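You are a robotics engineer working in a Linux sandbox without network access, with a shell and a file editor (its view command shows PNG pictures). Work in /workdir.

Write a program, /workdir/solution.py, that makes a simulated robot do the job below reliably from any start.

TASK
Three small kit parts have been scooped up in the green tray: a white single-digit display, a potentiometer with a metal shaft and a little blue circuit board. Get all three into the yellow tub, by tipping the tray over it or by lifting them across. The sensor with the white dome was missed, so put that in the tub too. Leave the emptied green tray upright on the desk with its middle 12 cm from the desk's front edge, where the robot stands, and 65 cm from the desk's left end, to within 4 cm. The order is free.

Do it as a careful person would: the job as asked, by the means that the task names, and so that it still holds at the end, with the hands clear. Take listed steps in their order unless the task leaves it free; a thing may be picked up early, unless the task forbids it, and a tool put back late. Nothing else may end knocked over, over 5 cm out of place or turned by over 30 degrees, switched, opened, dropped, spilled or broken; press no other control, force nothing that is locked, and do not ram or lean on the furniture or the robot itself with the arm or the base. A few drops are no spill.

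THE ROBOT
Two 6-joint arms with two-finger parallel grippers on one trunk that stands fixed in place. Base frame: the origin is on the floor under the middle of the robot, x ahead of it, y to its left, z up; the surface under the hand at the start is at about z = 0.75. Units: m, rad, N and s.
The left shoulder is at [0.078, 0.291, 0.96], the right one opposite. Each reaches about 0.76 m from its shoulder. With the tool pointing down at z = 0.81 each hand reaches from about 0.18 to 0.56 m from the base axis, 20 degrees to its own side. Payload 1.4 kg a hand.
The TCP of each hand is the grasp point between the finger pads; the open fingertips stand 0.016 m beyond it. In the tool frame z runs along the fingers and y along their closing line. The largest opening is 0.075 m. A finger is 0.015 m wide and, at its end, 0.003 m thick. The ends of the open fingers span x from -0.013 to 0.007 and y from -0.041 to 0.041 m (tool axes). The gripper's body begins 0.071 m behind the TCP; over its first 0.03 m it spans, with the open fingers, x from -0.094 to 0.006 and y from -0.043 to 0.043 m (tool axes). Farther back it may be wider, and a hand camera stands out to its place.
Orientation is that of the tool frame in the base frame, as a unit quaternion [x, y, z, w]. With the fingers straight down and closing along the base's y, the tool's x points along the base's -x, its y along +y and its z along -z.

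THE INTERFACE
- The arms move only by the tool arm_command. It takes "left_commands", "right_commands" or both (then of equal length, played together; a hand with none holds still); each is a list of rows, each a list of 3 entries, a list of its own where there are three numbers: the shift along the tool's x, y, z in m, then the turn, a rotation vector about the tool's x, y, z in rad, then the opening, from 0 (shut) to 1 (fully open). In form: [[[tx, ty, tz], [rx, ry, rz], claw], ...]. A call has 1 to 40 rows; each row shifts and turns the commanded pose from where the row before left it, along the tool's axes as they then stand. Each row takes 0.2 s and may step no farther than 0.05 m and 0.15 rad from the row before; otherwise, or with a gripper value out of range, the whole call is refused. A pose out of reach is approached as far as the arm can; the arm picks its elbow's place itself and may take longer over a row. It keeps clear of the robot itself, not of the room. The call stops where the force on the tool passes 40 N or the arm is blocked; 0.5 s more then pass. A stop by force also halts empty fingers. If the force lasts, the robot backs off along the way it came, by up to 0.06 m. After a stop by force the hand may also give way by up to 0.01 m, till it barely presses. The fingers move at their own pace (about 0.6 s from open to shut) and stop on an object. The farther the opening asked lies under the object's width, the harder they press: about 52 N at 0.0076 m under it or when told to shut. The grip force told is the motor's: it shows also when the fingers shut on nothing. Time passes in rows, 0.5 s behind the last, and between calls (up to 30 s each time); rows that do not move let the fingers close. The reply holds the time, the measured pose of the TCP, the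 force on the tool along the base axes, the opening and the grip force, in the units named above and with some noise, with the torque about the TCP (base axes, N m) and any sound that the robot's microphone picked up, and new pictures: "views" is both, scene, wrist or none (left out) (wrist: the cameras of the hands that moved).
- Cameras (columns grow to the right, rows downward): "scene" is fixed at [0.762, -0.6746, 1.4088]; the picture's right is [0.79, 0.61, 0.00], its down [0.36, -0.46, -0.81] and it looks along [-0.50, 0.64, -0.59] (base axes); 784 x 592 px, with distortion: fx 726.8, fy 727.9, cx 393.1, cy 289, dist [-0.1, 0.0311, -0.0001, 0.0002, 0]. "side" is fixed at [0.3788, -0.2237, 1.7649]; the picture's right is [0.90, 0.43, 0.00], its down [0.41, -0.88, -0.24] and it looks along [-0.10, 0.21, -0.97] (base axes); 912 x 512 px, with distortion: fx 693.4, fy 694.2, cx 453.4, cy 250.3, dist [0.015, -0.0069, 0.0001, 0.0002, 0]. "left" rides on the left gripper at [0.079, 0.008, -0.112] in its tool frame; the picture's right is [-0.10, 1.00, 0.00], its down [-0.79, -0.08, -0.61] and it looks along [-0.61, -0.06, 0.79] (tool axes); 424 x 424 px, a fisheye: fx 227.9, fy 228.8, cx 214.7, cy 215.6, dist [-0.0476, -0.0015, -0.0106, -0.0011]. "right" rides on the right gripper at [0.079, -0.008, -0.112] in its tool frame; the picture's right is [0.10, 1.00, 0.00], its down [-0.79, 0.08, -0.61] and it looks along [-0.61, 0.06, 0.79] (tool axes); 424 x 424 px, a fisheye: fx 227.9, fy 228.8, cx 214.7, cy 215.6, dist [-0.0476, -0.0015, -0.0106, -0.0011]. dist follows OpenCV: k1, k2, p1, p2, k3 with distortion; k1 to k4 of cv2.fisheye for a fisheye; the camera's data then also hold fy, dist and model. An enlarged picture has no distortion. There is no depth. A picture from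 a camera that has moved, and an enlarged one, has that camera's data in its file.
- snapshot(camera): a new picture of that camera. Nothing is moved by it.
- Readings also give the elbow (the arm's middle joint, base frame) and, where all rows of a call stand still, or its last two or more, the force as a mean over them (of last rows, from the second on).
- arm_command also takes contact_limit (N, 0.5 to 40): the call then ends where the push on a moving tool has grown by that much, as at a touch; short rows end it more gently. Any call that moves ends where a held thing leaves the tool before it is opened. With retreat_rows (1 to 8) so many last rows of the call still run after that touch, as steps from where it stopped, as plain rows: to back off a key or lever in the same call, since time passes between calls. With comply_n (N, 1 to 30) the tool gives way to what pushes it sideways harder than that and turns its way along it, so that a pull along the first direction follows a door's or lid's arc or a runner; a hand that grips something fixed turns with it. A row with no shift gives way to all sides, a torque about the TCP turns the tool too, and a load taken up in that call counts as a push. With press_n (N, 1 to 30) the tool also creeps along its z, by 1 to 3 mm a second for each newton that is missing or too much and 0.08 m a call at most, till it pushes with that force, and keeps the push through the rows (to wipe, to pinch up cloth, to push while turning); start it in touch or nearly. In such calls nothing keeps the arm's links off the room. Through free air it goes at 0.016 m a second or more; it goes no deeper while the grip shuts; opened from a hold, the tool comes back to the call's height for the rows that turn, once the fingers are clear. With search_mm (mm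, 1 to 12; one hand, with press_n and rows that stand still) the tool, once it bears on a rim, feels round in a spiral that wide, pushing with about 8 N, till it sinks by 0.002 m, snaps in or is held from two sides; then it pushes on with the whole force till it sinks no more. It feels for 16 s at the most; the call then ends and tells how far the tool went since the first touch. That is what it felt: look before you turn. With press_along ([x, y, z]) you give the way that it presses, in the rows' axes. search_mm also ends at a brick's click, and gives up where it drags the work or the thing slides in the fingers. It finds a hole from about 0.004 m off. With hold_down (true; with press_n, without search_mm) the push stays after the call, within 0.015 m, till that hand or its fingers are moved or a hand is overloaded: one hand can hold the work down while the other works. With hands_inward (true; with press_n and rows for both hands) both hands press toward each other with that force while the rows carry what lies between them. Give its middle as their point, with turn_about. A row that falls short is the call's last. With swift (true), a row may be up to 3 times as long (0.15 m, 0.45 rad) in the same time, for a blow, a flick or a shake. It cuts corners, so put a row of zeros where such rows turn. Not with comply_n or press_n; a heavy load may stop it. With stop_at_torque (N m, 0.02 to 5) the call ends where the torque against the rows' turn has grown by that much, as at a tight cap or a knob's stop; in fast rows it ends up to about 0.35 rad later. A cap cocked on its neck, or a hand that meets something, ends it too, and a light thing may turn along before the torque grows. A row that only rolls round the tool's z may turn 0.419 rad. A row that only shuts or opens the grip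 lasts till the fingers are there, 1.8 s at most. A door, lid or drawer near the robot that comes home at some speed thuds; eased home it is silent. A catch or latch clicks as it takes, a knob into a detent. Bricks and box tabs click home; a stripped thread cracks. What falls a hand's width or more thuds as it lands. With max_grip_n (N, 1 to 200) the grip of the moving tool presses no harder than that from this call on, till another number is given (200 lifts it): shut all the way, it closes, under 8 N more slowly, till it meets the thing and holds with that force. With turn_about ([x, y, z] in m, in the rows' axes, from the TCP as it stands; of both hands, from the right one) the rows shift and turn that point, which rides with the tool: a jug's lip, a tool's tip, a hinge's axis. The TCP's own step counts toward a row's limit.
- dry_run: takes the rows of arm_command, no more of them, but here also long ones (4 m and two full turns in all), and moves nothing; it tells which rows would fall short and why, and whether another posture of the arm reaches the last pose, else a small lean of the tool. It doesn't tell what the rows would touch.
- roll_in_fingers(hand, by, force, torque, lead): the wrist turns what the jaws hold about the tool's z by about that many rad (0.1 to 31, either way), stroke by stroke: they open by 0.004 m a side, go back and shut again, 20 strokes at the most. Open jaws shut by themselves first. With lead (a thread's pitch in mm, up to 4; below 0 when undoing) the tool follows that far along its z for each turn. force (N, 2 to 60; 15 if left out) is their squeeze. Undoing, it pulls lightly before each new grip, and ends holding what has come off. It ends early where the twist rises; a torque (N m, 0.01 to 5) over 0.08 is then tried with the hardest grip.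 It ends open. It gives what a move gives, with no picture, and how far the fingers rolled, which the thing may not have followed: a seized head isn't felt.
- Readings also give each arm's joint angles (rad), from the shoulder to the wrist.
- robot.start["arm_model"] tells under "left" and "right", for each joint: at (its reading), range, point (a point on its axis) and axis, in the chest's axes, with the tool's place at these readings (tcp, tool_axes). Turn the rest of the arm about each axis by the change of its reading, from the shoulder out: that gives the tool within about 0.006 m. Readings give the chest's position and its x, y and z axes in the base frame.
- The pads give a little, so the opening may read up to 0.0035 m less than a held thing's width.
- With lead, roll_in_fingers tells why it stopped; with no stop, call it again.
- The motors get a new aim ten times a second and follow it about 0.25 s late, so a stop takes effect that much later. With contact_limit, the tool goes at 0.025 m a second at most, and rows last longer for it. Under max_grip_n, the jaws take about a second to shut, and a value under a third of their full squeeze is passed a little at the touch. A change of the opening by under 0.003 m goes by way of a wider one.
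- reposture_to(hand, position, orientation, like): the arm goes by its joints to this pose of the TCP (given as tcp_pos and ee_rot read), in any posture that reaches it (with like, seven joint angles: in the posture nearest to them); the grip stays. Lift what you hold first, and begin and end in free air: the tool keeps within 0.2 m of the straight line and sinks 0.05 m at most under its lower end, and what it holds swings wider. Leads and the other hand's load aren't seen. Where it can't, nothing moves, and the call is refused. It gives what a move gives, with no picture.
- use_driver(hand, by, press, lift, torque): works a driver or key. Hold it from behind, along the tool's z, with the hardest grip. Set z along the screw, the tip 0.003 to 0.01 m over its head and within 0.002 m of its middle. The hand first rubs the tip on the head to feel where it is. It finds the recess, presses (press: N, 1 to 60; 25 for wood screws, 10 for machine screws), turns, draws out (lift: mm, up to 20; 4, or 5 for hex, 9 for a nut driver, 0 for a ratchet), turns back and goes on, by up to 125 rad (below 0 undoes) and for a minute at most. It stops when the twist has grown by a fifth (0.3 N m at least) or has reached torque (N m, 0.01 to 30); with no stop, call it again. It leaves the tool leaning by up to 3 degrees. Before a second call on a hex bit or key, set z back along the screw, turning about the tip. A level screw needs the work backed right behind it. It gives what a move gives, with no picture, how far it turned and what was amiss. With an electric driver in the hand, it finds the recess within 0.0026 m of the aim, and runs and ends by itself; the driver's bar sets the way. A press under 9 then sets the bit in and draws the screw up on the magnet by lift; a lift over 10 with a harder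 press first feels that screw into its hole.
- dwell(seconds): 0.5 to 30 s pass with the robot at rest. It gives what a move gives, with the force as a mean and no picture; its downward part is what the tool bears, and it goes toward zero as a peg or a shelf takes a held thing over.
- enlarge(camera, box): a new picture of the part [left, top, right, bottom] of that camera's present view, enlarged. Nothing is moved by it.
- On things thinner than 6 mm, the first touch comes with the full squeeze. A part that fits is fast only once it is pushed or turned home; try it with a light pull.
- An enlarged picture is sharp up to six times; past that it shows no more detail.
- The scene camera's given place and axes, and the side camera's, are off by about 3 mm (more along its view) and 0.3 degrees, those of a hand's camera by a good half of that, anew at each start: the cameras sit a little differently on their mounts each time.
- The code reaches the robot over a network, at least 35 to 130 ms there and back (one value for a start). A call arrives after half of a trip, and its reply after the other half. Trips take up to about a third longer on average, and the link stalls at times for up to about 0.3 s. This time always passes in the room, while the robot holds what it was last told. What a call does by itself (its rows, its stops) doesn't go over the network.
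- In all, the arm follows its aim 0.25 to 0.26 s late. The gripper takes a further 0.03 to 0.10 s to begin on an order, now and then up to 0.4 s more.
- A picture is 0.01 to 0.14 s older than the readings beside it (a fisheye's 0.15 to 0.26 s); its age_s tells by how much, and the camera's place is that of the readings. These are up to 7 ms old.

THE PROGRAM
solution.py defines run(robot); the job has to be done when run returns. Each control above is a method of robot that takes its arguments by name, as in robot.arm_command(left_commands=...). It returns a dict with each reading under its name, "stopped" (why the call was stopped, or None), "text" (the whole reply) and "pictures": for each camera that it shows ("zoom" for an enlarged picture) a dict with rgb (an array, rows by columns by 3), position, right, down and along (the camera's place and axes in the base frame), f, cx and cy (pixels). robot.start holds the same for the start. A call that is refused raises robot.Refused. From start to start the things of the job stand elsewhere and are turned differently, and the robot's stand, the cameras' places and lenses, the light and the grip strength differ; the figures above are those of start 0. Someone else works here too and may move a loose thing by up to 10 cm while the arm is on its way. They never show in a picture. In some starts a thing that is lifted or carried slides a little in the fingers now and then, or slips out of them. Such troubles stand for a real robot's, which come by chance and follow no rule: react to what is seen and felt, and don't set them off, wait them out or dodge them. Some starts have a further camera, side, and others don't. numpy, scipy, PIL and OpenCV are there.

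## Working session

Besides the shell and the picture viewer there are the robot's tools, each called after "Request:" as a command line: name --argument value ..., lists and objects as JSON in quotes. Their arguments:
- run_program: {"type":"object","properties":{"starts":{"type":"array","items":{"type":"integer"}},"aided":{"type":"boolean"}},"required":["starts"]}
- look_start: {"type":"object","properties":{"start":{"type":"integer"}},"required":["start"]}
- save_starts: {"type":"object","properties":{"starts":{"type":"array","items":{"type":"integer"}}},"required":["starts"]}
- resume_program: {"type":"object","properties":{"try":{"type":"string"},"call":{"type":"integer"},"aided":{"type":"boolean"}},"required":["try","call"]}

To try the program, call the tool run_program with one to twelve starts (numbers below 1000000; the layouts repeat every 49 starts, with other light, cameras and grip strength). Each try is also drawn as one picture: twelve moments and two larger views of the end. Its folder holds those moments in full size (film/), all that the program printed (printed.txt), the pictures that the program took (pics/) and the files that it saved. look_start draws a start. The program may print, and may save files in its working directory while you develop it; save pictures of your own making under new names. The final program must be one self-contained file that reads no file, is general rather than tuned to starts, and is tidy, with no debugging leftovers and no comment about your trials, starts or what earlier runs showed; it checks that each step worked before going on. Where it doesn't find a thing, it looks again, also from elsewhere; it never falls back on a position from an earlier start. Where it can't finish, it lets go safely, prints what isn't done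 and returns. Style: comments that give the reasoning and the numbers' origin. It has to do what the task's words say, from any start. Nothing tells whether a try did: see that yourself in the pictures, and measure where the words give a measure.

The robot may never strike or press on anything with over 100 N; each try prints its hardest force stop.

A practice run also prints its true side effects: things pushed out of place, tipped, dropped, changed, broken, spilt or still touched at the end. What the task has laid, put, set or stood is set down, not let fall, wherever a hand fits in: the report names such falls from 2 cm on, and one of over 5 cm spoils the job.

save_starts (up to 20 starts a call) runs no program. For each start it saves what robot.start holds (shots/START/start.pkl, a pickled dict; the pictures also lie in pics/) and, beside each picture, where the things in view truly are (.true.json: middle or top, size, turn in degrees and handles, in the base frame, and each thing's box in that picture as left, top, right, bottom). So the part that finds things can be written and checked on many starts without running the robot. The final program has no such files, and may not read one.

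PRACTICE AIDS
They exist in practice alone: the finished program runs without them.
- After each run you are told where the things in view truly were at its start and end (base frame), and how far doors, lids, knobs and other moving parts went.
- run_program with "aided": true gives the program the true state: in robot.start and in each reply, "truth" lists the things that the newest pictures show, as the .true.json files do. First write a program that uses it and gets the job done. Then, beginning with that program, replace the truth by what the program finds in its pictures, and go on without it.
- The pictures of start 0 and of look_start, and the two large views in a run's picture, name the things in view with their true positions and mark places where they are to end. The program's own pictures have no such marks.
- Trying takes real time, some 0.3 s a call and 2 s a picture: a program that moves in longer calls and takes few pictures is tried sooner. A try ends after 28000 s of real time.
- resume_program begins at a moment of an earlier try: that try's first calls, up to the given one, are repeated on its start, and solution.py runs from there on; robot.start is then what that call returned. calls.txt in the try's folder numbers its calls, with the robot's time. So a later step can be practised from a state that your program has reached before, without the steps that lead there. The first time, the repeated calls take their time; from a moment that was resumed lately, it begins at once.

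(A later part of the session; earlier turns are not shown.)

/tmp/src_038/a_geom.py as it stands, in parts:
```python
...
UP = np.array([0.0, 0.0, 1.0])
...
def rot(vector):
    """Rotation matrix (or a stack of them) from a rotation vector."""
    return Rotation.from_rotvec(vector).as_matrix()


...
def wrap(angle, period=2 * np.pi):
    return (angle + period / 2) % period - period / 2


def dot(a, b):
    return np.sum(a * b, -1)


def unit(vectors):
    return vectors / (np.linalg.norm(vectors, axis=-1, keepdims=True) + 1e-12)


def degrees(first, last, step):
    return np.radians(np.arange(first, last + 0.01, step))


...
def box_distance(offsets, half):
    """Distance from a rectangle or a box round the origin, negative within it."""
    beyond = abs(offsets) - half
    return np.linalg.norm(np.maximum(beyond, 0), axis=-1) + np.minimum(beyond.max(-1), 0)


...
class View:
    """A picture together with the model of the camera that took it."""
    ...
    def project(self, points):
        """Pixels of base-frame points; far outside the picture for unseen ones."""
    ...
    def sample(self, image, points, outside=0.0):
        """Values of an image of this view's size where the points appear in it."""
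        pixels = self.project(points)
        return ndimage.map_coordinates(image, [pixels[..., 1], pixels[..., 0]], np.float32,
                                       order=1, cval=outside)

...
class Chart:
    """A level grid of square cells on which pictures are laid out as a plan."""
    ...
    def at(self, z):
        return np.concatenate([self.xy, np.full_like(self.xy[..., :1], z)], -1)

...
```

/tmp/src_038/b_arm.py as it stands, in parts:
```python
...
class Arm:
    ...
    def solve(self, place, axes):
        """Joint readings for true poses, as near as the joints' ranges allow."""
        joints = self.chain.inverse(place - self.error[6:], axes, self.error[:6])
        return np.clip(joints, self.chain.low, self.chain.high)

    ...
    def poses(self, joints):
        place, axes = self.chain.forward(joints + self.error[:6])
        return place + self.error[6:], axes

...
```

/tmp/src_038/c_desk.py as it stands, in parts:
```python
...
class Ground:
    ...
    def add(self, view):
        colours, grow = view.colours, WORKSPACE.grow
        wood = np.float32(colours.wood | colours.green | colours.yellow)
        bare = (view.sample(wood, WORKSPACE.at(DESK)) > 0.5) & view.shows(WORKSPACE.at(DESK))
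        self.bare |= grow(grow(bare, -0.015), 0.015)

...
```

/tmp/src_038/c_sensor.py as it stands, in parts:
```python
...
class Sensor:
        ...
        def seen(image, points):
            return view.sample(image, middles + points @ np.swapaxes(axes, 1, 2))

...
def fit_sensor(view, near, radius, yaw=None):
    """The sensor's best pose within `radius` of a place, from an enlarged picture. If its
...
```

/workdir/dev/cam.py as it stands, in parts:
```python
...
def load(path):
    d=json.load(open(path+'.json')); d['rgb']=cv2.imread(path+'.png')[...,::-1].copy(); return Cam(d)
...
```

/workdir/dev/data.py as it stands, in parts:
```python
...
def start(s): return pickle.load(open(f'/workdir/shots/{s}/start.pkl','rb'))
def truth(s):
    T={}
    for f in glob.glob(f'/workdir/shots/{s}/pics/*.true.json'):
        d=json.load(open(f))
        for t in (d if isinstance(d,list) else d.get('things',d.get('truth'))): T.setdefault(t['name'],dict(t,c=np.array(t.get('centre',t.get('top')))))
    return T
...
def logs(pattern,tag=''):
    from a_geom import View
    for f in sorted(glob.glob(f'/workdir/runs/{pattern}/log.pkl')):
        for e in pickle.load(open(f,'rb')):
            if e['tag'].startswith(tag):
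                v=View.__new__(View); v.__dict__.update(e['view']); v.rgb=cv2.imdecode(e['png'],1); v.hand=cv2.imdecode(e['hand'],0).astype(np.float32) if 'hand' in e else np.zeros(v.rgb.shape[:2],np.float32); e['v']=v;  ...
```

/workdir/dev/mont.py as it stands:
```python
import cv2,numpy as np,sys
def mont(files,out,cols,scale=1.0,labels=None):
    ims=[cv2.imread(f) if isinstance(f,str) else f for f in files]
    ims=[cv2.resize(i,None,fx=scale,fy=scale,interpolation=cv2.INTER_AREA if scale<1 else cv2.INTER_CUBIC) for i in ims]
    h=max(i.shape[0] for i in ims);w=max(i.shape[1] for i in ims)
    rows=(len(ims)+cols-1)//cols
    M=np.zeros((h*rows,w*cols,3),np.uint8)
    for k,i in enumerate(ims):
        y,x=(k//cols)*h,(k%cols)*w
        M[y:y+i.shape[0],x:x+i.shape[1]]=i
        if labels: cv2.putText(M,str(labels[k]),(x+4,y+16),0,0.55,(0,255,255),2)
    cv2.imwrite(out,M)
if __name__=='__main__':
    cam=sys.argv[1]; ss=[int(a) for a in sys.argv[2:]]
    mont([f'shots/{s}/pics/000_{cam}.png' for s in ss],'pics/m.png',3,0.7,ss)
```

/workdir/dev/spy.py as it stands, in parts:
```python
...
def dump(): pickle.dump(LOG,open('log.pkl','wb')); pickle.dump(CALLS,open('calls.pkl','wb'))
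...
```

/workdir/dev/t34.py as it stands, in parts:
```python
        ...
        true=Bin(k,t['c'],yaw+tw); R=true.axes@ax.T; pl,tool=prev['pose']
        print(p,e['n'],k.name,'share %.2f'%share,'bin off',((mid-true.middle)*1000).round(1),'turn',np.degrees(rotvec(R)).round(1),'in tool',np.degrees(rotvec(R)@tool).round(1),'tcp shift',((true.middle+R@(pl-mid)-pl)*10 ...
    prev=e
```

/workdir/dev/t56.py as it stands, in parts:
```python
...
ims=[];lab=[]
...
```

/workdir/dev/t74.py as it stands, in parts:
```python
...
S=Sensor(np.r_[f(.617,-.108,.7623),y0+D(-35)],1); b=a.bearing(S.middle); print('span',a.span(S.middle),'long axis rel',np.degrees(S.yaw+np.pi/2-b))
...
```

View /tmp/a.png

```text
read_image /tmp/a.png failed: ret.returncode=1, ret.stderr=b'convert: the picture is 1560x4160 pixels; each side may be at most 4096\n'
```

```bash
cd /workdir/dev; cat > t77.py <<'E'
from data import *
import sys
pat=sys.argv[1]; ns=set(map(int,sys.argv[4:])); cols,size=int(sys.argv[2]),int(sys.argv[3]); ims=[];lab=[]; seen=set()
for e in logs(pat):
    if e['n'] in ns and e['n'] not in seen:
        seen.add(e['n']); i=e['v'].rgb[...,::-1]; k=size/max(i.shape[:2]); i=cv2.resize(i,None,fx=k,fy=k,interpolation=cv2.INTER_AREA)
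        if e['v'].position[2]<1.35: i=i[::-1,::-1]
        i=np.uint8(255*(i/255)**.7)
        ims.append(np.ascontiguousarray(i)); lab.append('#%d '%e['n']+e['tag'])
mont(ims,'/tmp/a.png',cols,1.0,lab)
E
python t77.py 035_start988 2 700 140 156 159 136
```

```text
(no output)
```

View /tmp/a.png

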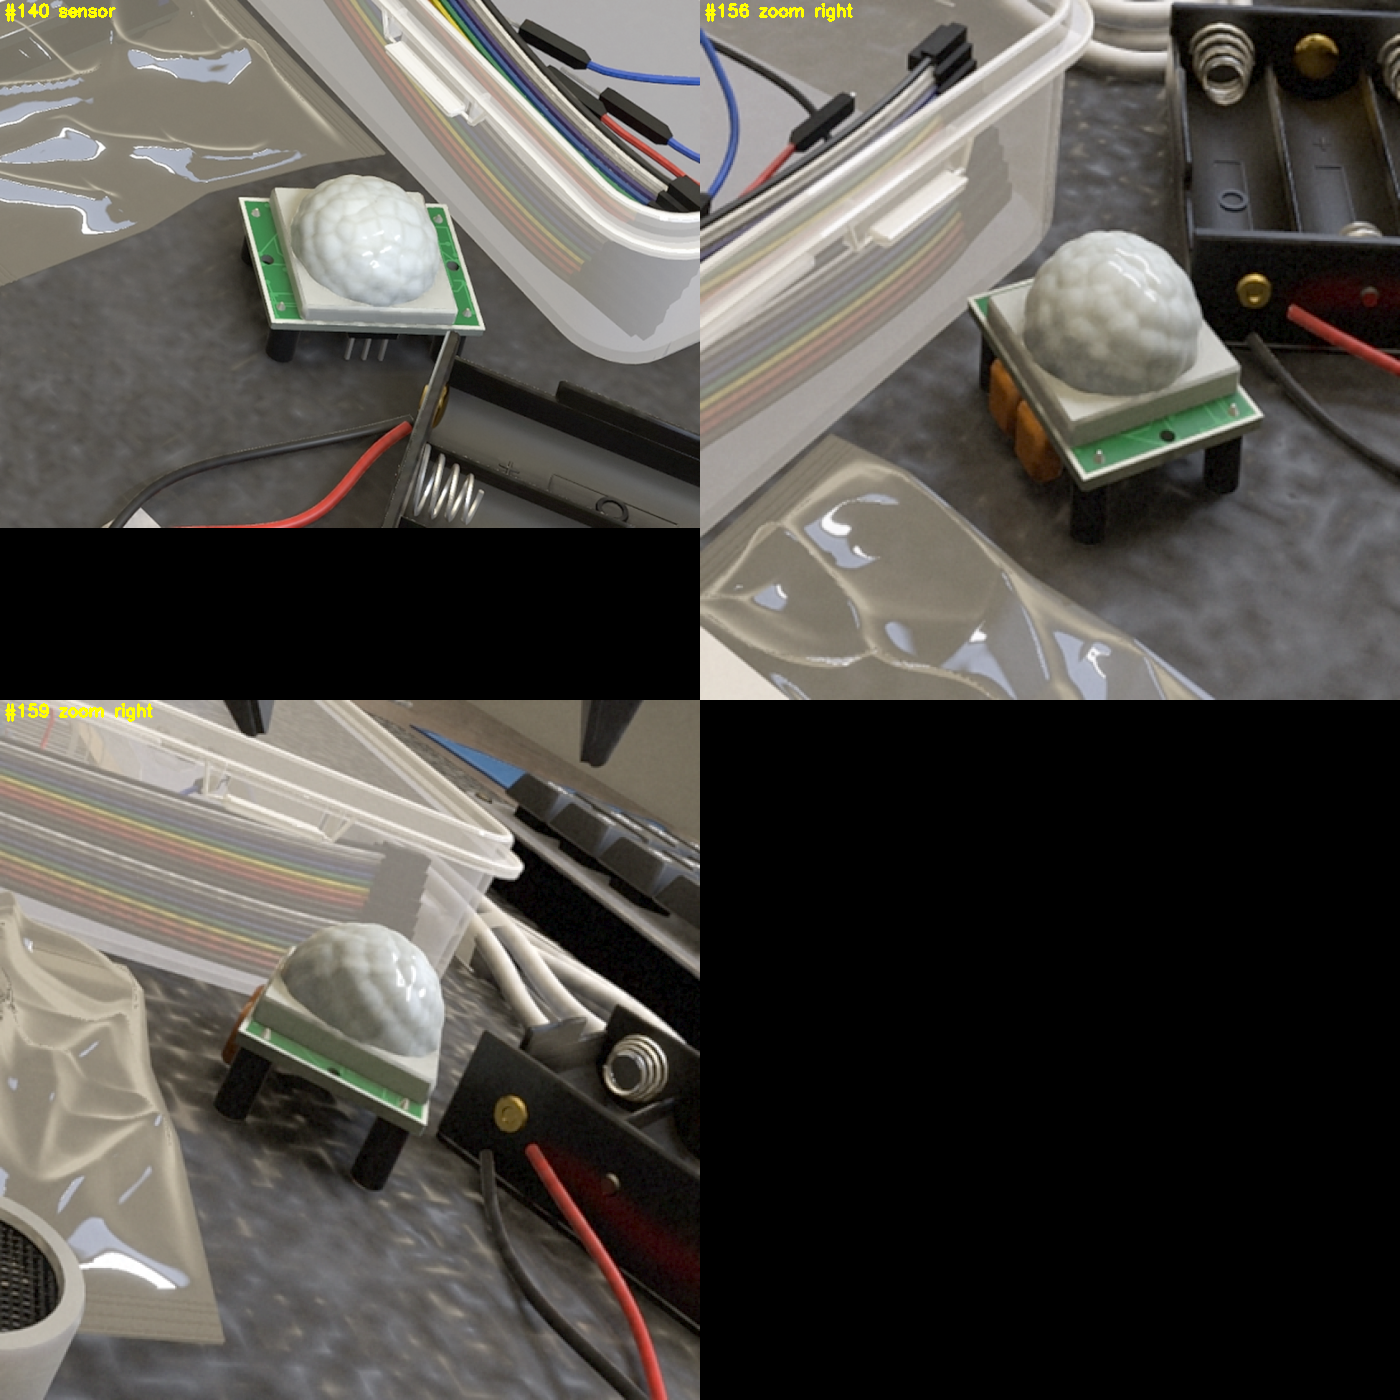

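```bash
cd /workdir/dev; python t74.py 8; python - <<'E'
from data import *
T=truth(8); S=T['motion sensor']; print(S)
for k,t in T.items():
    d=t['c']-S['c']
    if np.linalg.norm(d[:2])<.25: print(k,(d*1000).round(),t.get('size'),t.get('yaw'))
from a_geom import *
v=View(start(8)['pictures']['side']); ch=Chart(S['c']+[-.06,0,0],.16,.0004); P=ch.at(.755)
im=np.stack([v.sample(v.rgb[...,c],P) for c in (2,1,0)],-1)[::-1,::-1]; im=np.ascontiguousarray(np.uint8(255*(im/255)**.7))
cv2.imwrite('/tmp/a.png',im)
E
```

```text
span 0.7188752395235212 long axis rel 31.034274021455648
y 15 r -25 h2 tilt 57.5 lowcorner  -1.5 core(x,z) [ 1.8 13.4] slope -21 askew  -2 wall 6 holder 10 cam [ -92. -128.]
y 15 r -25 h5 tilt 58.5 lowcorner   2.5 core(x,z) [ 6.7 12. ] slope -21 askew  -2 wall 3 holder 11 cam [ -90. -124.]
y 32 r   0 h2 tilt 52.5 lowcorner -29.5 core(x,z) [-20.9  31. ] slope  -0 askew   1 wall 34 holder 27 cam [ -97. -157.]
y 32 r   0 h5 tilt 53.5 lowcorner -29.5 core(x,z) [-18.2  33.3] slope   0 askew   1 wall 34 holder 28 cam [ -97. -158.]
y 22 r   0 h2 tilt 52.5 lowcorner -29.5 core(x,z) [-20.9  31. ] slope   0 askew  -9 wall 29 holder 32 cam [-123. -138.]
y 22 r   0 h5 tilt 53.5 lowcorner -29.5 core(x,z) [-18.2  33.3] slope   0 askew  -9 wall 29 holder 32 cam [-123. -138.]
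y 15 r   0 h2 tilt 52.5 lowcorner -26.5 core(x,z) [-19.1  28.6] slope   0 askew -16 wall 23 holder 32 cam [-136. -120.]
y 15 r   0 h5 tilt 53.5 lowcorner -23.0 core(x,z) [-14.4  28.1] slope   0 askew -16 wall 20 holder 29 cam [-134. -118.]
y  8 r   0 h2 tilt 52.5 lowcorner -21.0 core(x,z) [-15.7  24.3] slope   0 askew -23 wall 15 holder 30 cam [-145. -100.]
y  8 r   0 h5 tilt 53.5 lowcorner -18.0 core(x,z) [-11.4  24. ] slope  -0 askew -23 wall 14 holder 27 cam [-143.  -98.]
y  0 r   0 h2 tilt 52.5 lowcorner -19.5 core(x,z) [-14.8  23.1] slope  -0 askew -31 wall 10 holder 28 cam [-156.  -78.]
y  0 r   0 h5 tilt 53.5 lowcorner -16.0 core(x,z) [-10.2  22.4] slope   0 askew -31 wall 9 holder 24 cam [-154.  -77.]
y 15 r -12 h2 tilt 54.0 lowcorner -18.5 core(x,z) [-11.4  24.7] slope -10 askew  -9 wall 19 holder 25 cam [-116. -129.]
y 15 r -12 h5 tilt 55.5 lowcorner -13.0 core(x,z) [-5.4 22.4] slope -10 askew  -9 wall 15 holder 21 cam [-113. -125.]
y  8 r -12 h2 tilt 54.0 lowcorner -14.5 core(x,z) [-9.  21.4] slope -10 askew -16 wall 12 holder 23 cam [-128. -112.]
y  8 r -12 h5 tilt 55.5 lowcorner  -9.5 core(x,z) [-3.4 19.5] slope -10 askew -16 wall 9 holder 20 cam [-125. -108.]
y 22 r -10 h2 tilt 54.0 lowcorner -27.5 core(x,z) [-17.1  31.6] slope  -8 askew  -3 wall 30 holder 31 cam [-108. -148.]
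y 22 r -10 h5 tilt 55.0 lowcorner -23.5 core(x,z) [-12.   30.5] slope  -8 askew  -3 wall 27 holder 28 cam [-106. -145.]
y  0 r -15 h2 tilt 55.0 lowcorner -10.5 core(x,z) [-5.8 18.9] slope -12 askew -22 wall 5 holder 21 cam [-137.  -95.]
y  0 r -15 h5 tilt 56.0 lowcorner  -7.0 core(x,z) [-1.2 18. ] slope -12 askew -23 wall 4 holder 18 cam [-134.  -92.]
{'name': 'motion sensor', 'centre': [0.719, -0.007, 0.764], 'size': [0.025, 0.032, 0.024], 'yaw': -34.0, 'tilt': 0, 'foot_top_z': [0.752, 0.776], 'box': [641, 372, 668, 399], 'c': array([ 0.719, -0.007,  0.764])}
motion sensor [0. 0. 0.] [0.025, 0.032, 0.024] -34.0
desk [  31.  -93. -389.] [1.9, 0.98, 0.75] -90.0
jumper wire [-85.  78.  -9.] [0.052, 0.039, 0.003] 0.0
```

View /tmp/a.png

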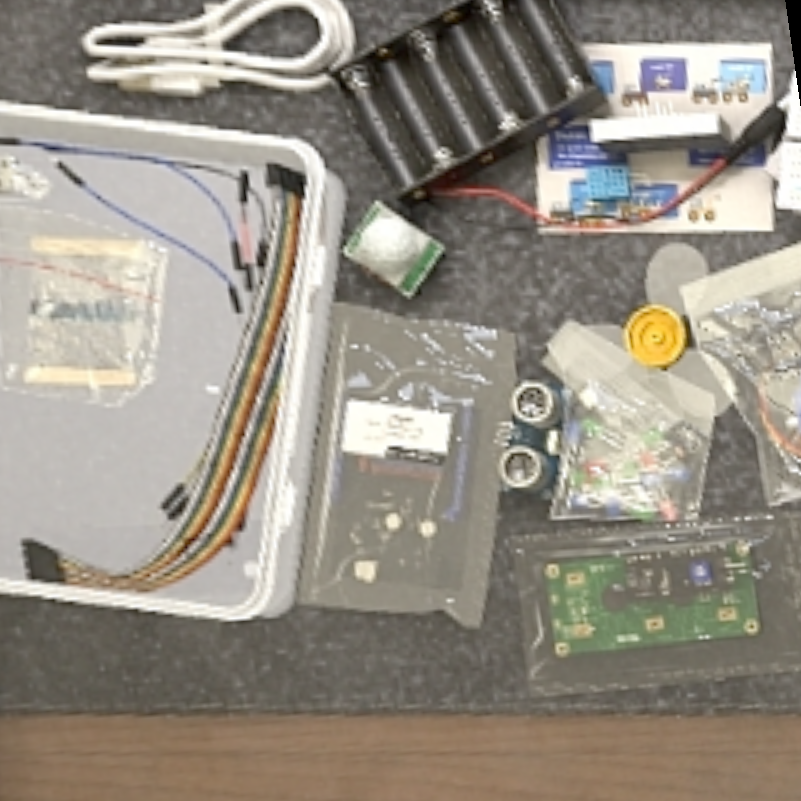

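```bash
cd /workdir/dev; grep -h "core" ../runs/03[678]*/notes.txt | cut -c1-150; cat > t78.py <<'E'
from t13 import *
import warnings; warnings.simplefilter('ignore')
# collect sensor pictures with first fits
out=[]
for pat in ('02[6-9]*','03*'):
  for e in logs(pat,'sensor'):
    v=e['v']; t=e['T'].get('motion sensor')
    if t is None or t.get('tilt',0) or np.linalg.norm(t['c'][:2]-e['near'][:2])>.015: continue
    d=e['near']-v.position; out.append(dict(run=e['run'],n=e['n'],png=e['png'],view=e['view'],near=e['near'],true=t['c'],yaw=np.radians(t['yaw']),elev=np.degrees(np.arcsin(-unit(d)[2])),dist=np.linalg.norm(d)))
pickle.dump(out,open('/tmp/sens.pkl','wb')); print(len(out)); print(np.histogram([o['elev'] for o in out],range(0,100,10)))
print([(o['run'][4:],round(o['elev']),round(o['dist'],2)) for o in out if o['dist']>.5])
E
python t78.py
```

```text
101.4 #60 t58 r-25 a0 core 3,6 got 2.2,5.5 h-1.9 w0.0 lost w0.0 fwd 9 up 0 turn 25 tilt 0
131.3 #83 t58 r-25 a0 core 6,6 got 6.6,5.6 h-0.7 w23.7 HELD w23.1 fwd -0 up 0 turn 1 tilt 6
158.1 #102 t58 r-25 a0 core 9,6 got 9.1,5.3 h2.4 w0.0 lost w0.0 fwd 11 up 0 turn 7 tilt 0
179.9 #118 t58 r-25 a0 core 3,8 got 2.0,8.0 h-1.5 w0.0 lost w0.0 fwd 11 up 0 turn 19 tilt 0
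246.9 #161 t58 r-25 a0 core 6,8 got 5.2,7.3 h0.1 w23.4 HELD w23.4 fwd -1 up 1 turn -1 tilt 3
272.3 #180 t58 r-25 a0 core 9,8 got 9.2,8.9 h2.9 w0.0 lost w0.0 fwd 13 up 0 turn 10 tilt 0
297.5 #199 t58 r-25 a0 core 3,10 got 3.1,9.5 h-1.3 w22.8 HELD w22.8 fwd 7 up 2 turn 2 tilt 4
106
(array([ 0, 29, 14, 35,  9,  9,  6,  4,  0]), array([ 0, 10, 20, 30, 40, 50, 60, 70, 80, 90]))
[('start11', 61, np.float64(0.86)), ('start14', 43, np.float64(0.92)), ('start8', 62, np.float64(0.83)), ('start11', 61, np.float64(0.86)), ('start23', 58, np.float64(0.85)), ('start25', 64, np.float64(0.79)), ('start26', 52, np.float64(0.95)), ('start45', 51, np.float64(1.05)), ('start8', 62, np.float64(0.83)), ('start1003', 56, np.float64(0.98)), ('start1006', 51, np.float64(1.07)), ('start987', 55, np.float64(1.0)), ('start988', 47, np.float64(0.81)), ('start1003', 56, np.float64(0.98)), ('start987', 55, np.float64(1.0)), ('start988', 47, np.float64(0.81)), ('start104', 48, np.float64(1.23)), ('start988', 47, np.float64(0.81))]
```

```bash
cd /workdir/dev; cat > t79.py <<'E'
from t13 import *
import warnings; warnings.simplefilter('ignore')
D=pickle.load(open('/tmp/sens.pkl','rb'))
def view(o):
    v=View.__new__(View); v.__dict__.update(o['view']); v.rgb=cv2.imdecode(o['png'],1); v.hand=np.zeros(v.rgb.shape[:2],np.float32); return v
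if __name__=='__main__':
    for o in D:
        v=view(o); f=fit_sensor(v,o['near'],.008,o['yaw'] if o['elev']<25 else None); o['pose']=np.r_[f.middle,f.yaw]; o['like']=f.likeness
    pickle.dump(D,open('/tmp/sens.pkl','wb')); print([round(o['like'],2) for o in D])
E
time python t79.py
```

```text
[np.float64(0.84), np.float64(0.84), np.float64(0.52), np.float64(0.84), np.float64(0.57), np.float64(0.85), np.float64(0.62), np.float64(0.85), np.float64(0.52), np.float64(0.84), np.float64(0.56), np.float64(0.46), np.float64(0.41), np.float64(0.81), np.float64(0.66), np.float64(0.86), np.float64(0.75), np.float64(0.63), np.float64(0.8), np.float64(0.59), np.float64(0.81), np.float64(0.37), np.float64(0.55), np.float64(0.8), np.float64(0.38), np.float64(0.73), np.float64(0.47), np.float64(0.45), np.float64(0.48), np.float64(0.53), np.float64(0.73), np.float64(0.43), np.float64(0.85), np.float64(0.82), np.float64(0.49), np.float64(0.58), np.float64(0.82), np.float64(0.54), np.float64(0.83), np.float64(0.61), np.float64(0.83), np.float64(0.6), np.float64(0.71), np.float64(0.62), np.float64(0.8), np.float64(0.57), np.float64(0.84), np.float64(0.62), np.float64(0.79), np.float64(0.46), np.float64(0.79), np.float64(0.33), np.float64(0.81), np.float64(0.45), np.float64(0.84), np.float64(0.81), np.float64(0.45), np.float64(0.85), np.float64(0.46), np.float64(0.81), np.float64(0.47), np.float64(0.84), np.float64(0.81), np.float64(0.77), np.float64(0.12), np.float64(0.17), np.float64(0.82), np.float64(0.45), np.float64(0.8), np.float64(0.84), np.float64(0.49), np.float64(0.84), np.float64(0.8), np.float64(0.48), np.float64(0.83), np.float64(0.48), np.float64(0.81), np.float64(0.46), np.float64(0.76), np.float64(0.78), np.float64(0.49), np.float64(0.84), np.float64(0.46), np.float64(0.8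), np.float64(0.85), np.float64(0.47), np.float64(0.79), np.float64(0.5), np.float64(0.79), np.float64(0.6), np.float64(0.62), np.float64(0.87), np.float64(0.51), np.float64(0.9), np.float64(0.88), np.float64(0.5), np.float64(0.8), np.float64(0.85), np.float64(0.47), np.float64(0.52), np.float64(0.54), np.float64(0.77), np.float64(0.64), np.float64(0.76), np.float64(0.51), np.float64(0.53)]
real	0m47.248s
user	0m47.294s
sys	0m0.212s
```

```bash
cd /workdir/dev; cat > t80.py <<'E'
from t79 import *
P0=dict(bx=12,by=16,bt=1.6,p=11.5,ph=3.1,r=10.7,dz=3.0,fx=9,fy=13,fr=2,F=10.3)
def solid(q,P):
    b=box_distance(q-[0,0,-P['bt']/2],[P['bx'],P['by'],P['bt']/2]); p=box_distance(q-[0,0,P['ph']/2],[P['p'],P['p'],P['ph']/2])
    d=np.maximum(np.linalg.norm(q-[0,0,P['dz']],axis=-1)-P['r'],-q[...,2]); return np.minimum(np.minimum(b,p),d)
def edges(eye,P):
    pts=[];dirs=[];cls=[]
    def add(p,d,c): p=np.atleast_2d(p); pts.append(p); dirs.append(np.broadcast_to(d,p.shape)); cls.extend([c]*len(p))
    def ring(hx,hy,z,c):
        for s in(1,-1):
            t=np.linspace(-.92,.92,14); add(np.c_[t*hx,0*t+s*hy,0*t+z],[-s,0,0],c+'y'); add(np.c_[0*t+s*hx,t*hy,0*t+z],[0,s,0],c+'x')
    ring(P['bx'],P['by'],0,'btop');ring(P['bx'],P['by'],-P['bt'],'bbot');ring(P['p'],P['p'],P['ph'],'ptop');ring(P['p'],P['p'],0,'pbot')
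    s=unit([0,0,P['dz']]-eye); l=unit(np.cross(s,UP)); u=np.cross(l,s); a=degrees(-30,210,6)[:,None]
    add([0,0,P['dz']]+P['r']*(np.cos(a)*l+np.sin(a)*u),-np.sin(a)*l+np.cos(a)*u,'dome')
    for x in(1,-1):
      for y in(1,-1):
        z=np.linspace(.15,.85,3); add(np.c_[0*z+x*P['p'],0*z+y*P['p'],z*P['ph']],[0,0,1],'pvert')
        c=np.array([x*P['fx'],y*P['fy'],0]); s=unit((c-eye)*[1,1,0]); l=np.cross(s,UP)
        for k in(1,-1): add(c+k*l*P['fr']-np.linspace(2.5,P['F']-.8,6)[:,None]*UP,[0,0,k],'foot')
        a=np.radians([60,75,90,105,120])[:,None]; add(c-P['F']*UP+P['fr']*(np.cos(a)*l-np.sin(a)*s),np.sin(a)*l+np.cos(a)*s,'sole')
    return np.vstack(pts),np.vstack(dirs),np.array(cls)
def visible(p,eye,P): return solid(p[:,None]+unit(eye-p)[:,None]*np.geomspace(.3,35,30)[:,None],P).min(1)>-.01
def world(p,pose): return pose[:3]+p/1000@(rot(pose[3]*UP)@rot([*pose[4:6],0])).T
def eye_of(v,pose): return (v.position-pose[:3])@(rot(pose[3]*UP)@rot([*pose[4:6],0]))*1000
def measure(v,pose,P,reach):
    L=v.__dict__.setdefault('L',[ndimage.gaussian_filter(np.float32(v.rgb[...,c])**.5,.7) for c in range(3)])
    eye=eye_of(v,pose); p,d,c=edges(eye,P); ok=visible(p,eye,P); n=unit(np.cross(d,p-eye)); t=np.linspace(-reach,reach,41)
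    q=p[:,None]+n[:,None]*t[:,None]; g=np.linalg.norm([v.sample(l,world(q+.1*n[:,None],pose))-v.sample(l,world(q-.1*n[:,None],pose)) for l in L],axis=0)
    k=g.argmax(1); ok&=(k>0)&(k<40)&(g.max(1)>.5)
    px=v.project(world(p+n*t[k,None],pose)); nn=v.project(world(p+n*(t[k,None]+1),pose))-px
    return ok,px,nn/dot(nn,nn)[:,None],c
def resid(v,pose,P,m):
    ok,px,nn,c=m; p=edges(eye_of(v,pose),P)[0]; return dot(v.project(world(p,pose))-px,nn)[ok]
def fit(v,pose,P,tilt=.03):
    pose=np.r_[pose[:4],0,0] if len(pose)==4 else pose
    for reach in(.9,.6,.4,.3):
        m=measure(v,pose,P,reach); pose=least_squares(lambda x:np.r_[resid(v,x,P,m),.1*x[4:]/tilt],pose,loss='cauchy',f_scale=reach/5,x_scale=[.001]*3+[.03]*3,max_nfev=8).x
    return pose,m
def draw(v,pose,P,m=None,size=700):
    eye=eye_of(v,pose); p,d,c=edges(eye,P); ok=visible(p,eye,P); px=v.project(world(p,pose)); mid=v.project(pose[:3]); h=np.linalg.norm(v.project(pose[:3]+.021*v.axes[0])-mid); k=size/2/h
    im=cv2.warpAffine(v.rgb[...,::-1],np.array([[k,0,size/2-k*mid[0]],[0,k,size/2-k*mid[1]]]),(size,size),flags=cv2.INTER_CUBIC); im=np.uint8(255*(im/255)**.6)
    for q in px[ok]: cv2.circle(im,tuple(np.int32(((q-mid)*k+size/2)*16)),24,(0,0,255),-1,shift=4)
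    return np.ascontiguousarray(im[::-1,::-1]) if v.position[2]<1.3 else im
if __name__=='__main__':
    ims=[];lab=[]
    for i in map(int,sys.argv[1:]):
        o=D[i]; v=view(o); pose,m=fit(v,o['pose'],P0); ims.append(draw(v,pose,P0)); u=unit(pose[:3]-v.position)
        lab.append('%d el%d dr%.1f tilt %s'%(i,o['elev'],(pose[:3]-o['pose'][:3])@u*1000,np.degrees(pose[4:]).round(1)))
    mont(ims,'/tmp/a.png',2,1.0,lab)
E
python t80.py 0 1 2 6
```

```text
(no output)
```

View /tmp/a.png

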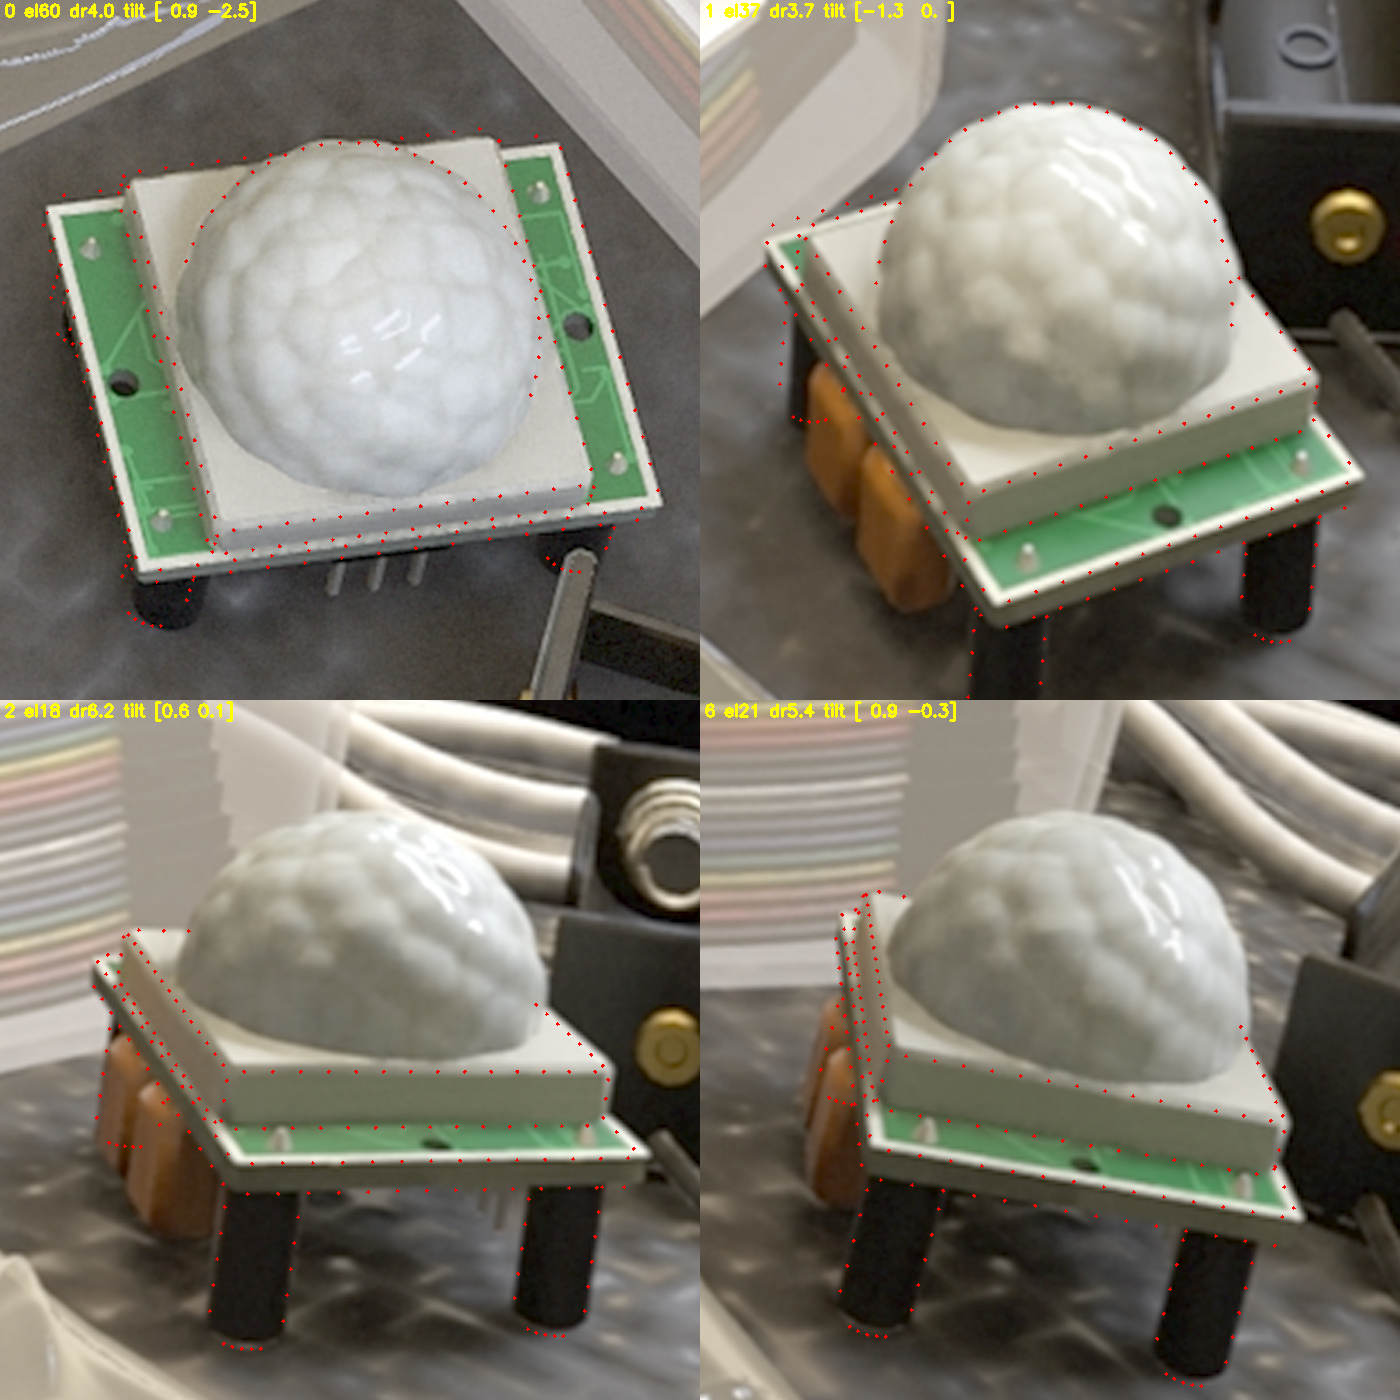

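```bash
cd /workdir/dev; cat > t81.py <<'E'
from t79 import *
P0=dict(bx=11.8,by=15.8,p=11.45,ph=3.2,r=10.7,dz=3.1,fx=9,fy=13,fr=2,F=10.)
def solid(q,P):
    b=box_distance(q-[0,0,-.8],[12,16,.8]); p=box_distance(q-[0,0,P['ph']/2],[P['p'],P['p'],P['ph']/2])
    d=np.maximum(np.linalg.norm(q-[0,0,P['dz']],axis=-1)-P['r']+.05,-q[...,2]); return np.minimum(np.minimum(b,p),d)
def edges(eye,P):
    pts=[];dirs=[];cls=[]
    def add(p,d,c): p=np.atleast_2d(p); pts.append(p); dirs.append(np.broadcast_to(d,p.shape)); cls.extend([c]*len(p))
    def ring(hx,hy,z,c):
        for s in(1,-1):
            t=np.linspace(-.92,.92,14); add(np.c_[t*hx,0*t+s*hy,0*t+z],[-s,0,0],c); add(np.c_[0*t+s*hx,t*hy,0*t+z],[0,s,0],c)
    ring(P['bx'],P['by'],0,'board');ring(P['p'],P['p'],P['ph'],'plinth')
    s=unit([0,0,P['dz']]-eye); l=unit(np.cross(s,UP)); u=np.cross(l,s); a=degrees(-30,210,8)[:,None]
    add([0,0,P['dz']]+P['r']*(np.cos(a)*l+np.sin(a)*u),-np.sin(a)*l+np.cos(a)*u,'dome')
    for x in(1,-1):
      for y in(1,-1):
        c=np.array([x*P['fx'],y*P['fy'],0]); s=unit((c-eye)*[1,1,0]); l=np.cross(s,UP)
        for k in(1,-1): add(c+k*l*P['fr']-np.linspace(3,9,6)[:,None]*UP,[0,0,-k],'foot')
        a=np.radians([70,90,110])[:,None]; add(c-P['F']*UP+P['fr']*(np.cos(a)*l-np.sin(a)*s),-np.sin(a)*l-np.cos(a)*s,'sole')
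    return np.vstack(pts),np.vstack(dirs),np.array(cls)
def visible(p,eye,P): return solid(p[:,None]+unit(eye-p)[:,None]*np.geomspace(.3,35,30)[:,None],P).min(1)>-.01
def R6(pose): return rot(pose[3]*UP)@rot([*pose[4:6],0])
def world(p,pose): return pose[:3]+p/1000@R6(pose).T
def eye_of(v,pose): return (v.position-pose[:3])@R6(pose)*1000
def measure(v,pose,P,reach):
    if not hasattr(v,'L'): v.L=ndimage.gaussian_filter(np.float32(v.rgb[...,0])**.5,.7)
    eye=eye_of(v,pose); p,d,c=edges(eye,P); ok=visible(p,eye,P); n=unit(np.cross(d,eye-p)); t=np.linspace(-reach,reach,41)
    at=lambda o:v.sample(v.L,world(p[:,None]+n[:,None]*(t[:,None]+o),pose))
    g=at(-.12)-at(.12); g=np.where((c=='dome')[:,None],abs(g),g); g=np.where((c=='board')[:,None],at(0)-(at(-.35)+at(.35))/2,g)
    k=g.argmax(1); ok&=(k>0)&(k<40)&(g.max(1)>.4)
    px=v.project(world(p+n*t[k,None],pose)); nn=v.project(world(p+n*(t[k,None]+1),pose))-px
    return ok,px,nn/dot(nn,nn)[:,None],c
def resid(v,pose,P,m):
    ok,px,nn,c=m; p=edges(eye_of(v,pose),P)[0]; return dot(v.project(world(p,pose))-px,nn)[ok]
def fit(v,pose,P,tilt=.03,reaches=(1.2,.8,.5,.3)):
    pose=np.r_[pose[:4],0,0] if len(pose)==4 else pose
    for reach in reaches:
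        m=measure(v,pose,P,reach); pose=least_squares(lambda x:np.r_[resid(v,x,P,m),.1*x[4:]/tilt],pose,loss='cauchy',f_scale=reach/5,x_scale=[.001]*3+[.03]*3,max_nfev=8).x
    return pose,m
def draw(v,pose,P,m,size=700):
    eye=eye_of(v,pose); p,d,c=edges(eye,P); ok=visible(p,eye,P); px=v.project(world(p,pose)); mid=v.project(pose[:3]); h=np.linalg.norm(v.project(pose[:3]+.023*v.axes[0])-mid); k=size/2/h
    im=cv2.warpAffine(v.rgb[...,::-1],np.array([[k,0,size/2-k*mid[0]],[0,k,size/2-k*mid[1]]]),(size,size),flags=cv2.INTER_CUBIC); im=np.uint8(255*(im/255)**.6)
    good=np.zeros_like(ok); good[m[0]]=abs(resid(v,pose,P,m))<.1
    for q,g in zip(px[ok],good[ok]): cv2.circle(im,tuple(np.int32(((q-mid)*k+size/2)*16)),24,(255,0,0) if g else (0,0,255),-1,shift=4)
    return np.ascontiguousarray(im[::-1,::-1]) if v.position[2]<1.3 else im
def share(v,pose,P,m):
    eye=eye_of(v,pose); return np.sum(abs(resid(v,pose,P,m))<.1)/visible(edges(eye,P)[0],eye,P).sum()
if __name__=='__main__':
    P=dict(P0); use=[o for o in D if o['like']>.4]; V=[view(o) for o in use]; poses=[o['pose'] for o in use]; names=[k for k in P if k!='by']
    for it in range(4):
        A=0;b=0;S=[]
        for i,v in enumerate(V):
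            poses[i],m=fit(v,poses[i],P,reaches=(1.2,.8,.5,.3) if it<2 else (.4,.3)); x=poses[i]; S.append(share(v,x,P,m))
            if S[-1]<.45: continue
            r=resid(v,x,P,m); w=1/np.sqrt(1+(r/.08)**2)
            Jx=np.array([(resid(v,x+1e-5*e,P,m)-r)/1e-5 for e in np.eye(6)]).T*w[:,None]; Jp=np.array([(resid(v,x,{**P,k:P[k]+.01},m)-r)/.01 for k in names]).T*w[:,None]
            Q=np.linalg.qr(Jx)[0]; Jp-=Q@(Q.T@Jp); A=A+Jp.T@Jp; b=b+Jp.T@(r*w)
        for k,d in zip(names,np.linalg.solve(A,-b)): P[k]+=d
        print({k:round(float(x),2) for k,x in P.items()},np.percentile(S,[5,25,50,75]).round(2))
    sc=[(np.linalg.norm(x[:3]-v.position)/np.linalg.norm(np.r_[o['true'][:2],.762]-v.position)-1)*100 for o,v,x in zip(use,V,poses) if o['dist']>.5]; print('scene range err %',np.round(sc,1),np.median(sc))
    for o,v,x,s in zip(use,V,poses,S):
        o['pose6']=x
        if o['dist']<.5: print(o['run'],o['n'],'el%d'%o['elev'],'share %.2f'%s,'dr %.1f'%((x[:3]-o['pose'][:3])@unit(x[:3]-v.position)*1000),'z %.1f'%((x[2]-.762)*1000),'tilt',np.degrees(x[4:]).round(1),'yaw %.1f'%np.degrees(wrap(x[3]-o['yaw'],np.pi)))
    pickle.dump((P,use),open('/tmp/sens6.pkl','wb'))
E
time python t81.py
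```

```text
{'bx': 11.77, 'by': 15.8, 'p': 11.42, 'ph': 3.26, 'r': 10.74, 'dz': 3.05, 'fx': 8.98, 'fy': 12.82, 'fr': 2.0, 'F': 10.03} [0.4  0.45 0.49 0.54]
{'bx': 11.79, 'by': 15.8, 'p': 11.42, 'ph': 3.3, 'r': 10.82, 'dz': 3.0, 'fx': 8.99, 'fy': 12.71, 'fr': 2.01, 'F': 10.08} [0.44 0.5  0.53 0.56]
{'bx': 11.81, 'by': 15.8, 'p': 11.43, 'ph': 3.34, 'r': 10.91, 'dz': 2.96, 'fx': 9.01, 'fy': 12.64, 'fr': 2.02, 'F': 10.1} [0.46 0.54 0.57 0.59]
{'bx': 11.82, 'by': 15.8, 'p': 11.43, 'ph': 3.36, 'r': 10.98, 'dz': 2.92, 'fx': 9.02, 'fy': 12.61, 'fr': 2.02, 'F': 10.12} [0.48 0.55 0.59 0.61]
scene range err % [-1.5 -0.3  0.6 -1.  -0.3 -0.3  0.4 -0.3  0.5 -0.6 -0.1 -0.9 -0.5 -0.6 -0.8 -0.5  0.2 -0.6] -0.42072718922260277
026_start11 152 el37 share 0.60 dr 4.9 z -1.8 tilt [0.1 0.2] yaw -1.0
026_start11 155 el18 share 0.63 dr 4.8 z -1.6 tilt [0.1 0.2] yaw -0.6
026_start11 169 el37 share 0.60 dr 4.9 z -1.3 tilt [-0.1  0.1] yaw -0.6
026_start11 172 el19 share 0.67 dr 5.6 z -1.4 tilt [0.2 0.1] yaw -0.5
026_start11 183 el37 share 0.57 dr 5.3 z -1.7 tilt [-0.2 -0.1] yaw -0.4
026_start11 186 el21 share 0.61 dr 5.3 z -1.2 tilt [-0.1 -0. ] yaw -0.8
026_start11 200 el36 share 0.59 dr 4.2 z -1.5 tilt [-0.4  0.2] yaw -0.4
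026_start11 203 el16 share 0.69 dr 4.5 z -1.3 tilt [ 0.2 -0. ] yaw -0.6
026_start11 217 el37 share 0.60 dr 5.3 z -1.3 tilt [-0.4  0.1] yaw -0.4
026_start11 220 el17 share 0.57 dr 5.0 z -0.7 tilt [ 0.4 -0.1] yaw -0.6
026_start14 166 el69 share 0.23 dr 4.3 z 5.1 tilt [-4.2 -4.7] yaw -0.4
026_start14 169 el34 share 0.52 dr 4.1 z -1.1 tilt [ 0.1 -0.4] yaw -1.4
026_start6 194 el53 share 0.44 dr 0.1 z 2.4 tilt [-1.   0.2] yaw -0.6
026_start6 197 el75 share 0.57 dr -1.6 z 2.2 tilt [2.  0.1] yaw -0.6
026_start6 200 el33 share 0.58 dr 3.6 z 2.9 tilt [0.1 0.9] yaw -0.7
026_start8 151 el37 share 0.61 dr 5.1 z -2.5 tilt [ 0.  -0.1] yaw -1.2
026_start8 154 el17 share 0.48 dr 4.4 z -2.0 tilt [0.1 0.6] yaw -0.8
026_start8 168 el36 share 0.62 dr 3.1 z -1.0 tilt [-0.5 -0.1] yaw -0.5
026_start8 174 el16 share 0.58 dr 7.6 z -0.6 tilt [-0.1  0.5] yaw -0.8
026_start8 188 el36 share 0.59 dr 4.8 z -0.7 tilt [-0.2  0.1] yaw -0.8
026_start8 208 el37 share 0.60 dr 4.9 z -1.7 tilt [0.1 0. ] yaw -0.3
026_start8 211 el18 share 0.52 dr 0.8 z -0.2 tilt [-0.1 -0.1] yaw -0.4
026_start8 214 el18 share 0.54 dr 3.0 z 0.3 tilt [ 0.2 -0.2] yaw -0.8
026_start8 217 el18 share 0.55 dr -1.3 z -0.4 tilt [-0.2 -0.2] yaw -0.8
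026_start8 220 el18 share 0.58 dr 3.5 z -0.5 tilt [ 0.  -0.1] yaw -0.6
026_start8 231 el37 share 0.63 dr 7.7 z -1.3 tilt [0.2 0. ] yaw -0.2
026_start8 234 el13 share 0.61 dr 6.4 z -3.0 tilt [ 0.3 -0.1] yaw -0.2
027_start11 25 el36 share 0.61 dr 3.8 z -2.4 tilt [-0.1 -0.6] yaw -0.9
027_start11 28 el22 share 0.63 dr 4.6 z -2.0 tilt [-0.1  0.4] yaw -1.3
027_start23 29 el37 share 0.61 dr 4.5 z -1.5 tilt [-0.7 -0.5] yaw -0.3
027_start23 32 el22 share 0.50 dr 3.7 z -1.5 tilt [0.6 0.9] yaw -0.0
027_start23 46 el37 share 0.57 dr 6.3 z -1.9 tilt [-0.5 -0.6] yaw 1.0
027_start23 49 el20 share 0.60 dr 6.3 z -1.5 tilt [0.5 0.7] yaw 1.0
027_start23 63 el38 share 0.57 dr 4.8 z -2.5 tilt [-0.4 -0.6] yaw 0.9
027_start23 66 el23 share 0.53 dr 2.4 z -1.6 tilt [0.5 0.2] yaw 0.2
027_start26 30 el39 share 0.59 dr 3.4 z -2.3 tilt [ 0.4 -1. ] yaw -0.3
027_start26 33 el21 share 0.57 dr 4.2 z -1.3 tilt [0.2 0.7] yaw 0.1
027_start8 27 el36 share 0.58 dr 3.9 z -2.9 tilt [-0.  -0.8] yaw -1.2
027_start8 30 el20 share 0.56 dr 4.4 z -2.2 tilt [-0.1  0.7] yaw -1.4
027_start8 44 el36 share 0.60 dr 3.4 z -1.7 tilt [-0.3 -0.8] yaw -0.7
027_start8 61 el36 share 0.60 dr 4.4 z -1.6 tilt [-0.4 -0.6] yaw -0.4
027_start8 64 el19 share 0.56 dr 4.5 z -1.4 tilt [0.1 1. ] yaw -0.3
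028_start1003 21 el36 share 0.60 dr 3.5 z 3.1 tilt [-1.5 -0.3] yaw -0.1
028_start1003 24 el18 share 0.56 dr -0.4 z -0.8 tilt [0.4 0.8] yaw -0.4
028_start1003 38 el36 share 0.64 dr 2.7 z -0.6 tilt [-0.9 -0.7] yaw 0.5
028_start1003 41 el19 share 0.55 dr 0.4 z -0.6 tilt [0.4 0.5] yaw 0.2
028_start1003 69 el36 share 0.62 dr 5.4 z 0.8 tilt [-0.5 -0.6] yaw 0.0
028_start1003 72 el18 share 0.58 dr 3.3 z -0.8 tilt [-0.   0.1] yaw -0.4
028_start1006 21 el40 share 0.58 dr 3.0 z 3.2 tilt [-0.5 -0.4] yaw -0.1
028_start987 52 el35 share 0.69 dr 3.1 z -5.7 tilt [ 0.5 -0.4] yaw 1.0
028_start987 55 el20 share 0.49 dr 1.3 z -3.7 tilt [ 0.4 -0.3] yaw 0.4
028_start988 21 el36 share 0.60 dr 4.5 z 0.5 tilt [-0.3 -0. ] yaw -0.7
028_start988 24 el19 share 0.57 dr 2.5 z -2.0 tilt [0.2 0.3] yaw -1.4
031_start1003 21 el35 share 0.68 dr 5.2 z 3.6 tilt [-1.  -0.4] yaw -0.4
031_start1003 24 el18 share 0.63 dr 1.1 z -2.6 tilt [-0.1  0.7] yaw -0.9
031_start1003 53 el36 share 0.60 dr 2.8 z 0.8 tilt [-0.6 -0.6] yaw 0.1
031_start1003 56 el18 share 0.56 dr -0.0 z -1.3 tilt [-0.   0.5] yaw -0.2
031_start1003 82 el37 share 0.64 dr 3.6 z 0.2 tilt [-0.3 -0.3] yaw 0.0
031_start1003 85 el17 share 0.62 dr 0.9 z -1.0 tilt [-0.  -0.2] yaw -0.4
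031_start987 21 el42 share 0.61 dr 3.0 z 5.5 tilt [-0.5  0.4] yaw -0.3
031_start987 24 el22 share 0.50 dr -2.4 z -1.6 tilt [ 0.6 -0.2] yaw -0.8
031_start987 55 el45 share 0.64 dr 2.1 z 1.3 tilt [-0.  -0.3] yaw -0.0
031_start987 58 el17 share 0.57 dr -2.1 z -0.2 tilt [ 0.5 -0.3] yaw -0.3
031_start988 21 el36 share 0.59 dr 4.5 z 0.7 tilt [-0.4  0.1] yaw -0.7
031_start988 24 el18 share 0.57 dr 2.3 z -2.2 tilt [-0.1  0.2] yaw -1.3
035_start1025 171 el40 share 0.54 dr 5.5 z -0.5 tilt [0.5 0.8] yaw -0.8
035_start1025 174 el20 share 0.54 dr 6.4 z -2.5 tilt [ 0.1 -0.7] yaw -1.3
035_start1025 190 el33 share 0.53 dr 3.8 z -1.9 tilt [0.4 0.5] yaw -0.4
035_start1025 193 el22 share 0.50 dr 1.7 z -1.6 tilt [ 0.3 -0.8] yaw -0.8
035_start104 151 el76 share 0.60 dr -1.3 z 2.0 tilt [1.8 0.5] yaw -0.2
035_start104 154 el20 share 0.51 dr -2.7 z 1.6 tilt [-0.5 -1.3] yaw -0.6
035_start112 164 el74 share 0.61 dr -2.0 z 0.9 tilt [ 1.3 -1.1] yaw -2.0
035_start112 167 el73 share 0.65 dr -1.5 z 1.3 tilt [ 1.4 -0.3] yaw -2.3
035_start112 170 el20 share 0.53 dr -0.2 z -0.6 tilt [-0.7  0.7] yaw -2.0
035_start988 156 el37 share 0.61 dr 4.4 z -1.7 tilt [0.2 0.2] yaw -0.8
035_start988 159 el18 share 0.63 dr 5.1 z -1.8 tilt [-0.  -0.1] yaw -0.9
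035_start988 178 el16 share 0.62 dr 7.8 z -0.2 tilt [-0.3 -0.4] yaw -0.8
035_start988 197 el17 share 0.59 dr 6.7 z -2.3 tilt [-0.3 -0.2] yaw -0.8
035_start988 213 el30 share 0.65 dr 7.8 z -3.5 tilt [-0.8  0. ] yaw -0.6
035_start988 216 el12 share 0.55 dr 6.6 z -2.5 tilt [-0.5 -0. ] yaw -0.8
035_start988 233 el33 share 0.63 dr 7.8 z -3.5 tilt [ 0.6 -0.1] yaw -0.8
035_start988 236 el15 share 0.59 dr 5.3 z -2.0 tilt [-0.1  0. ] yaw -1.0
035_start988 245 el30 share 0.48 dr 4.5 z 1.3 tilt [-0.1  0.3] yaw -0.3
real	1m8.821s
user	1m8.755s
sys	0m0.220s
```

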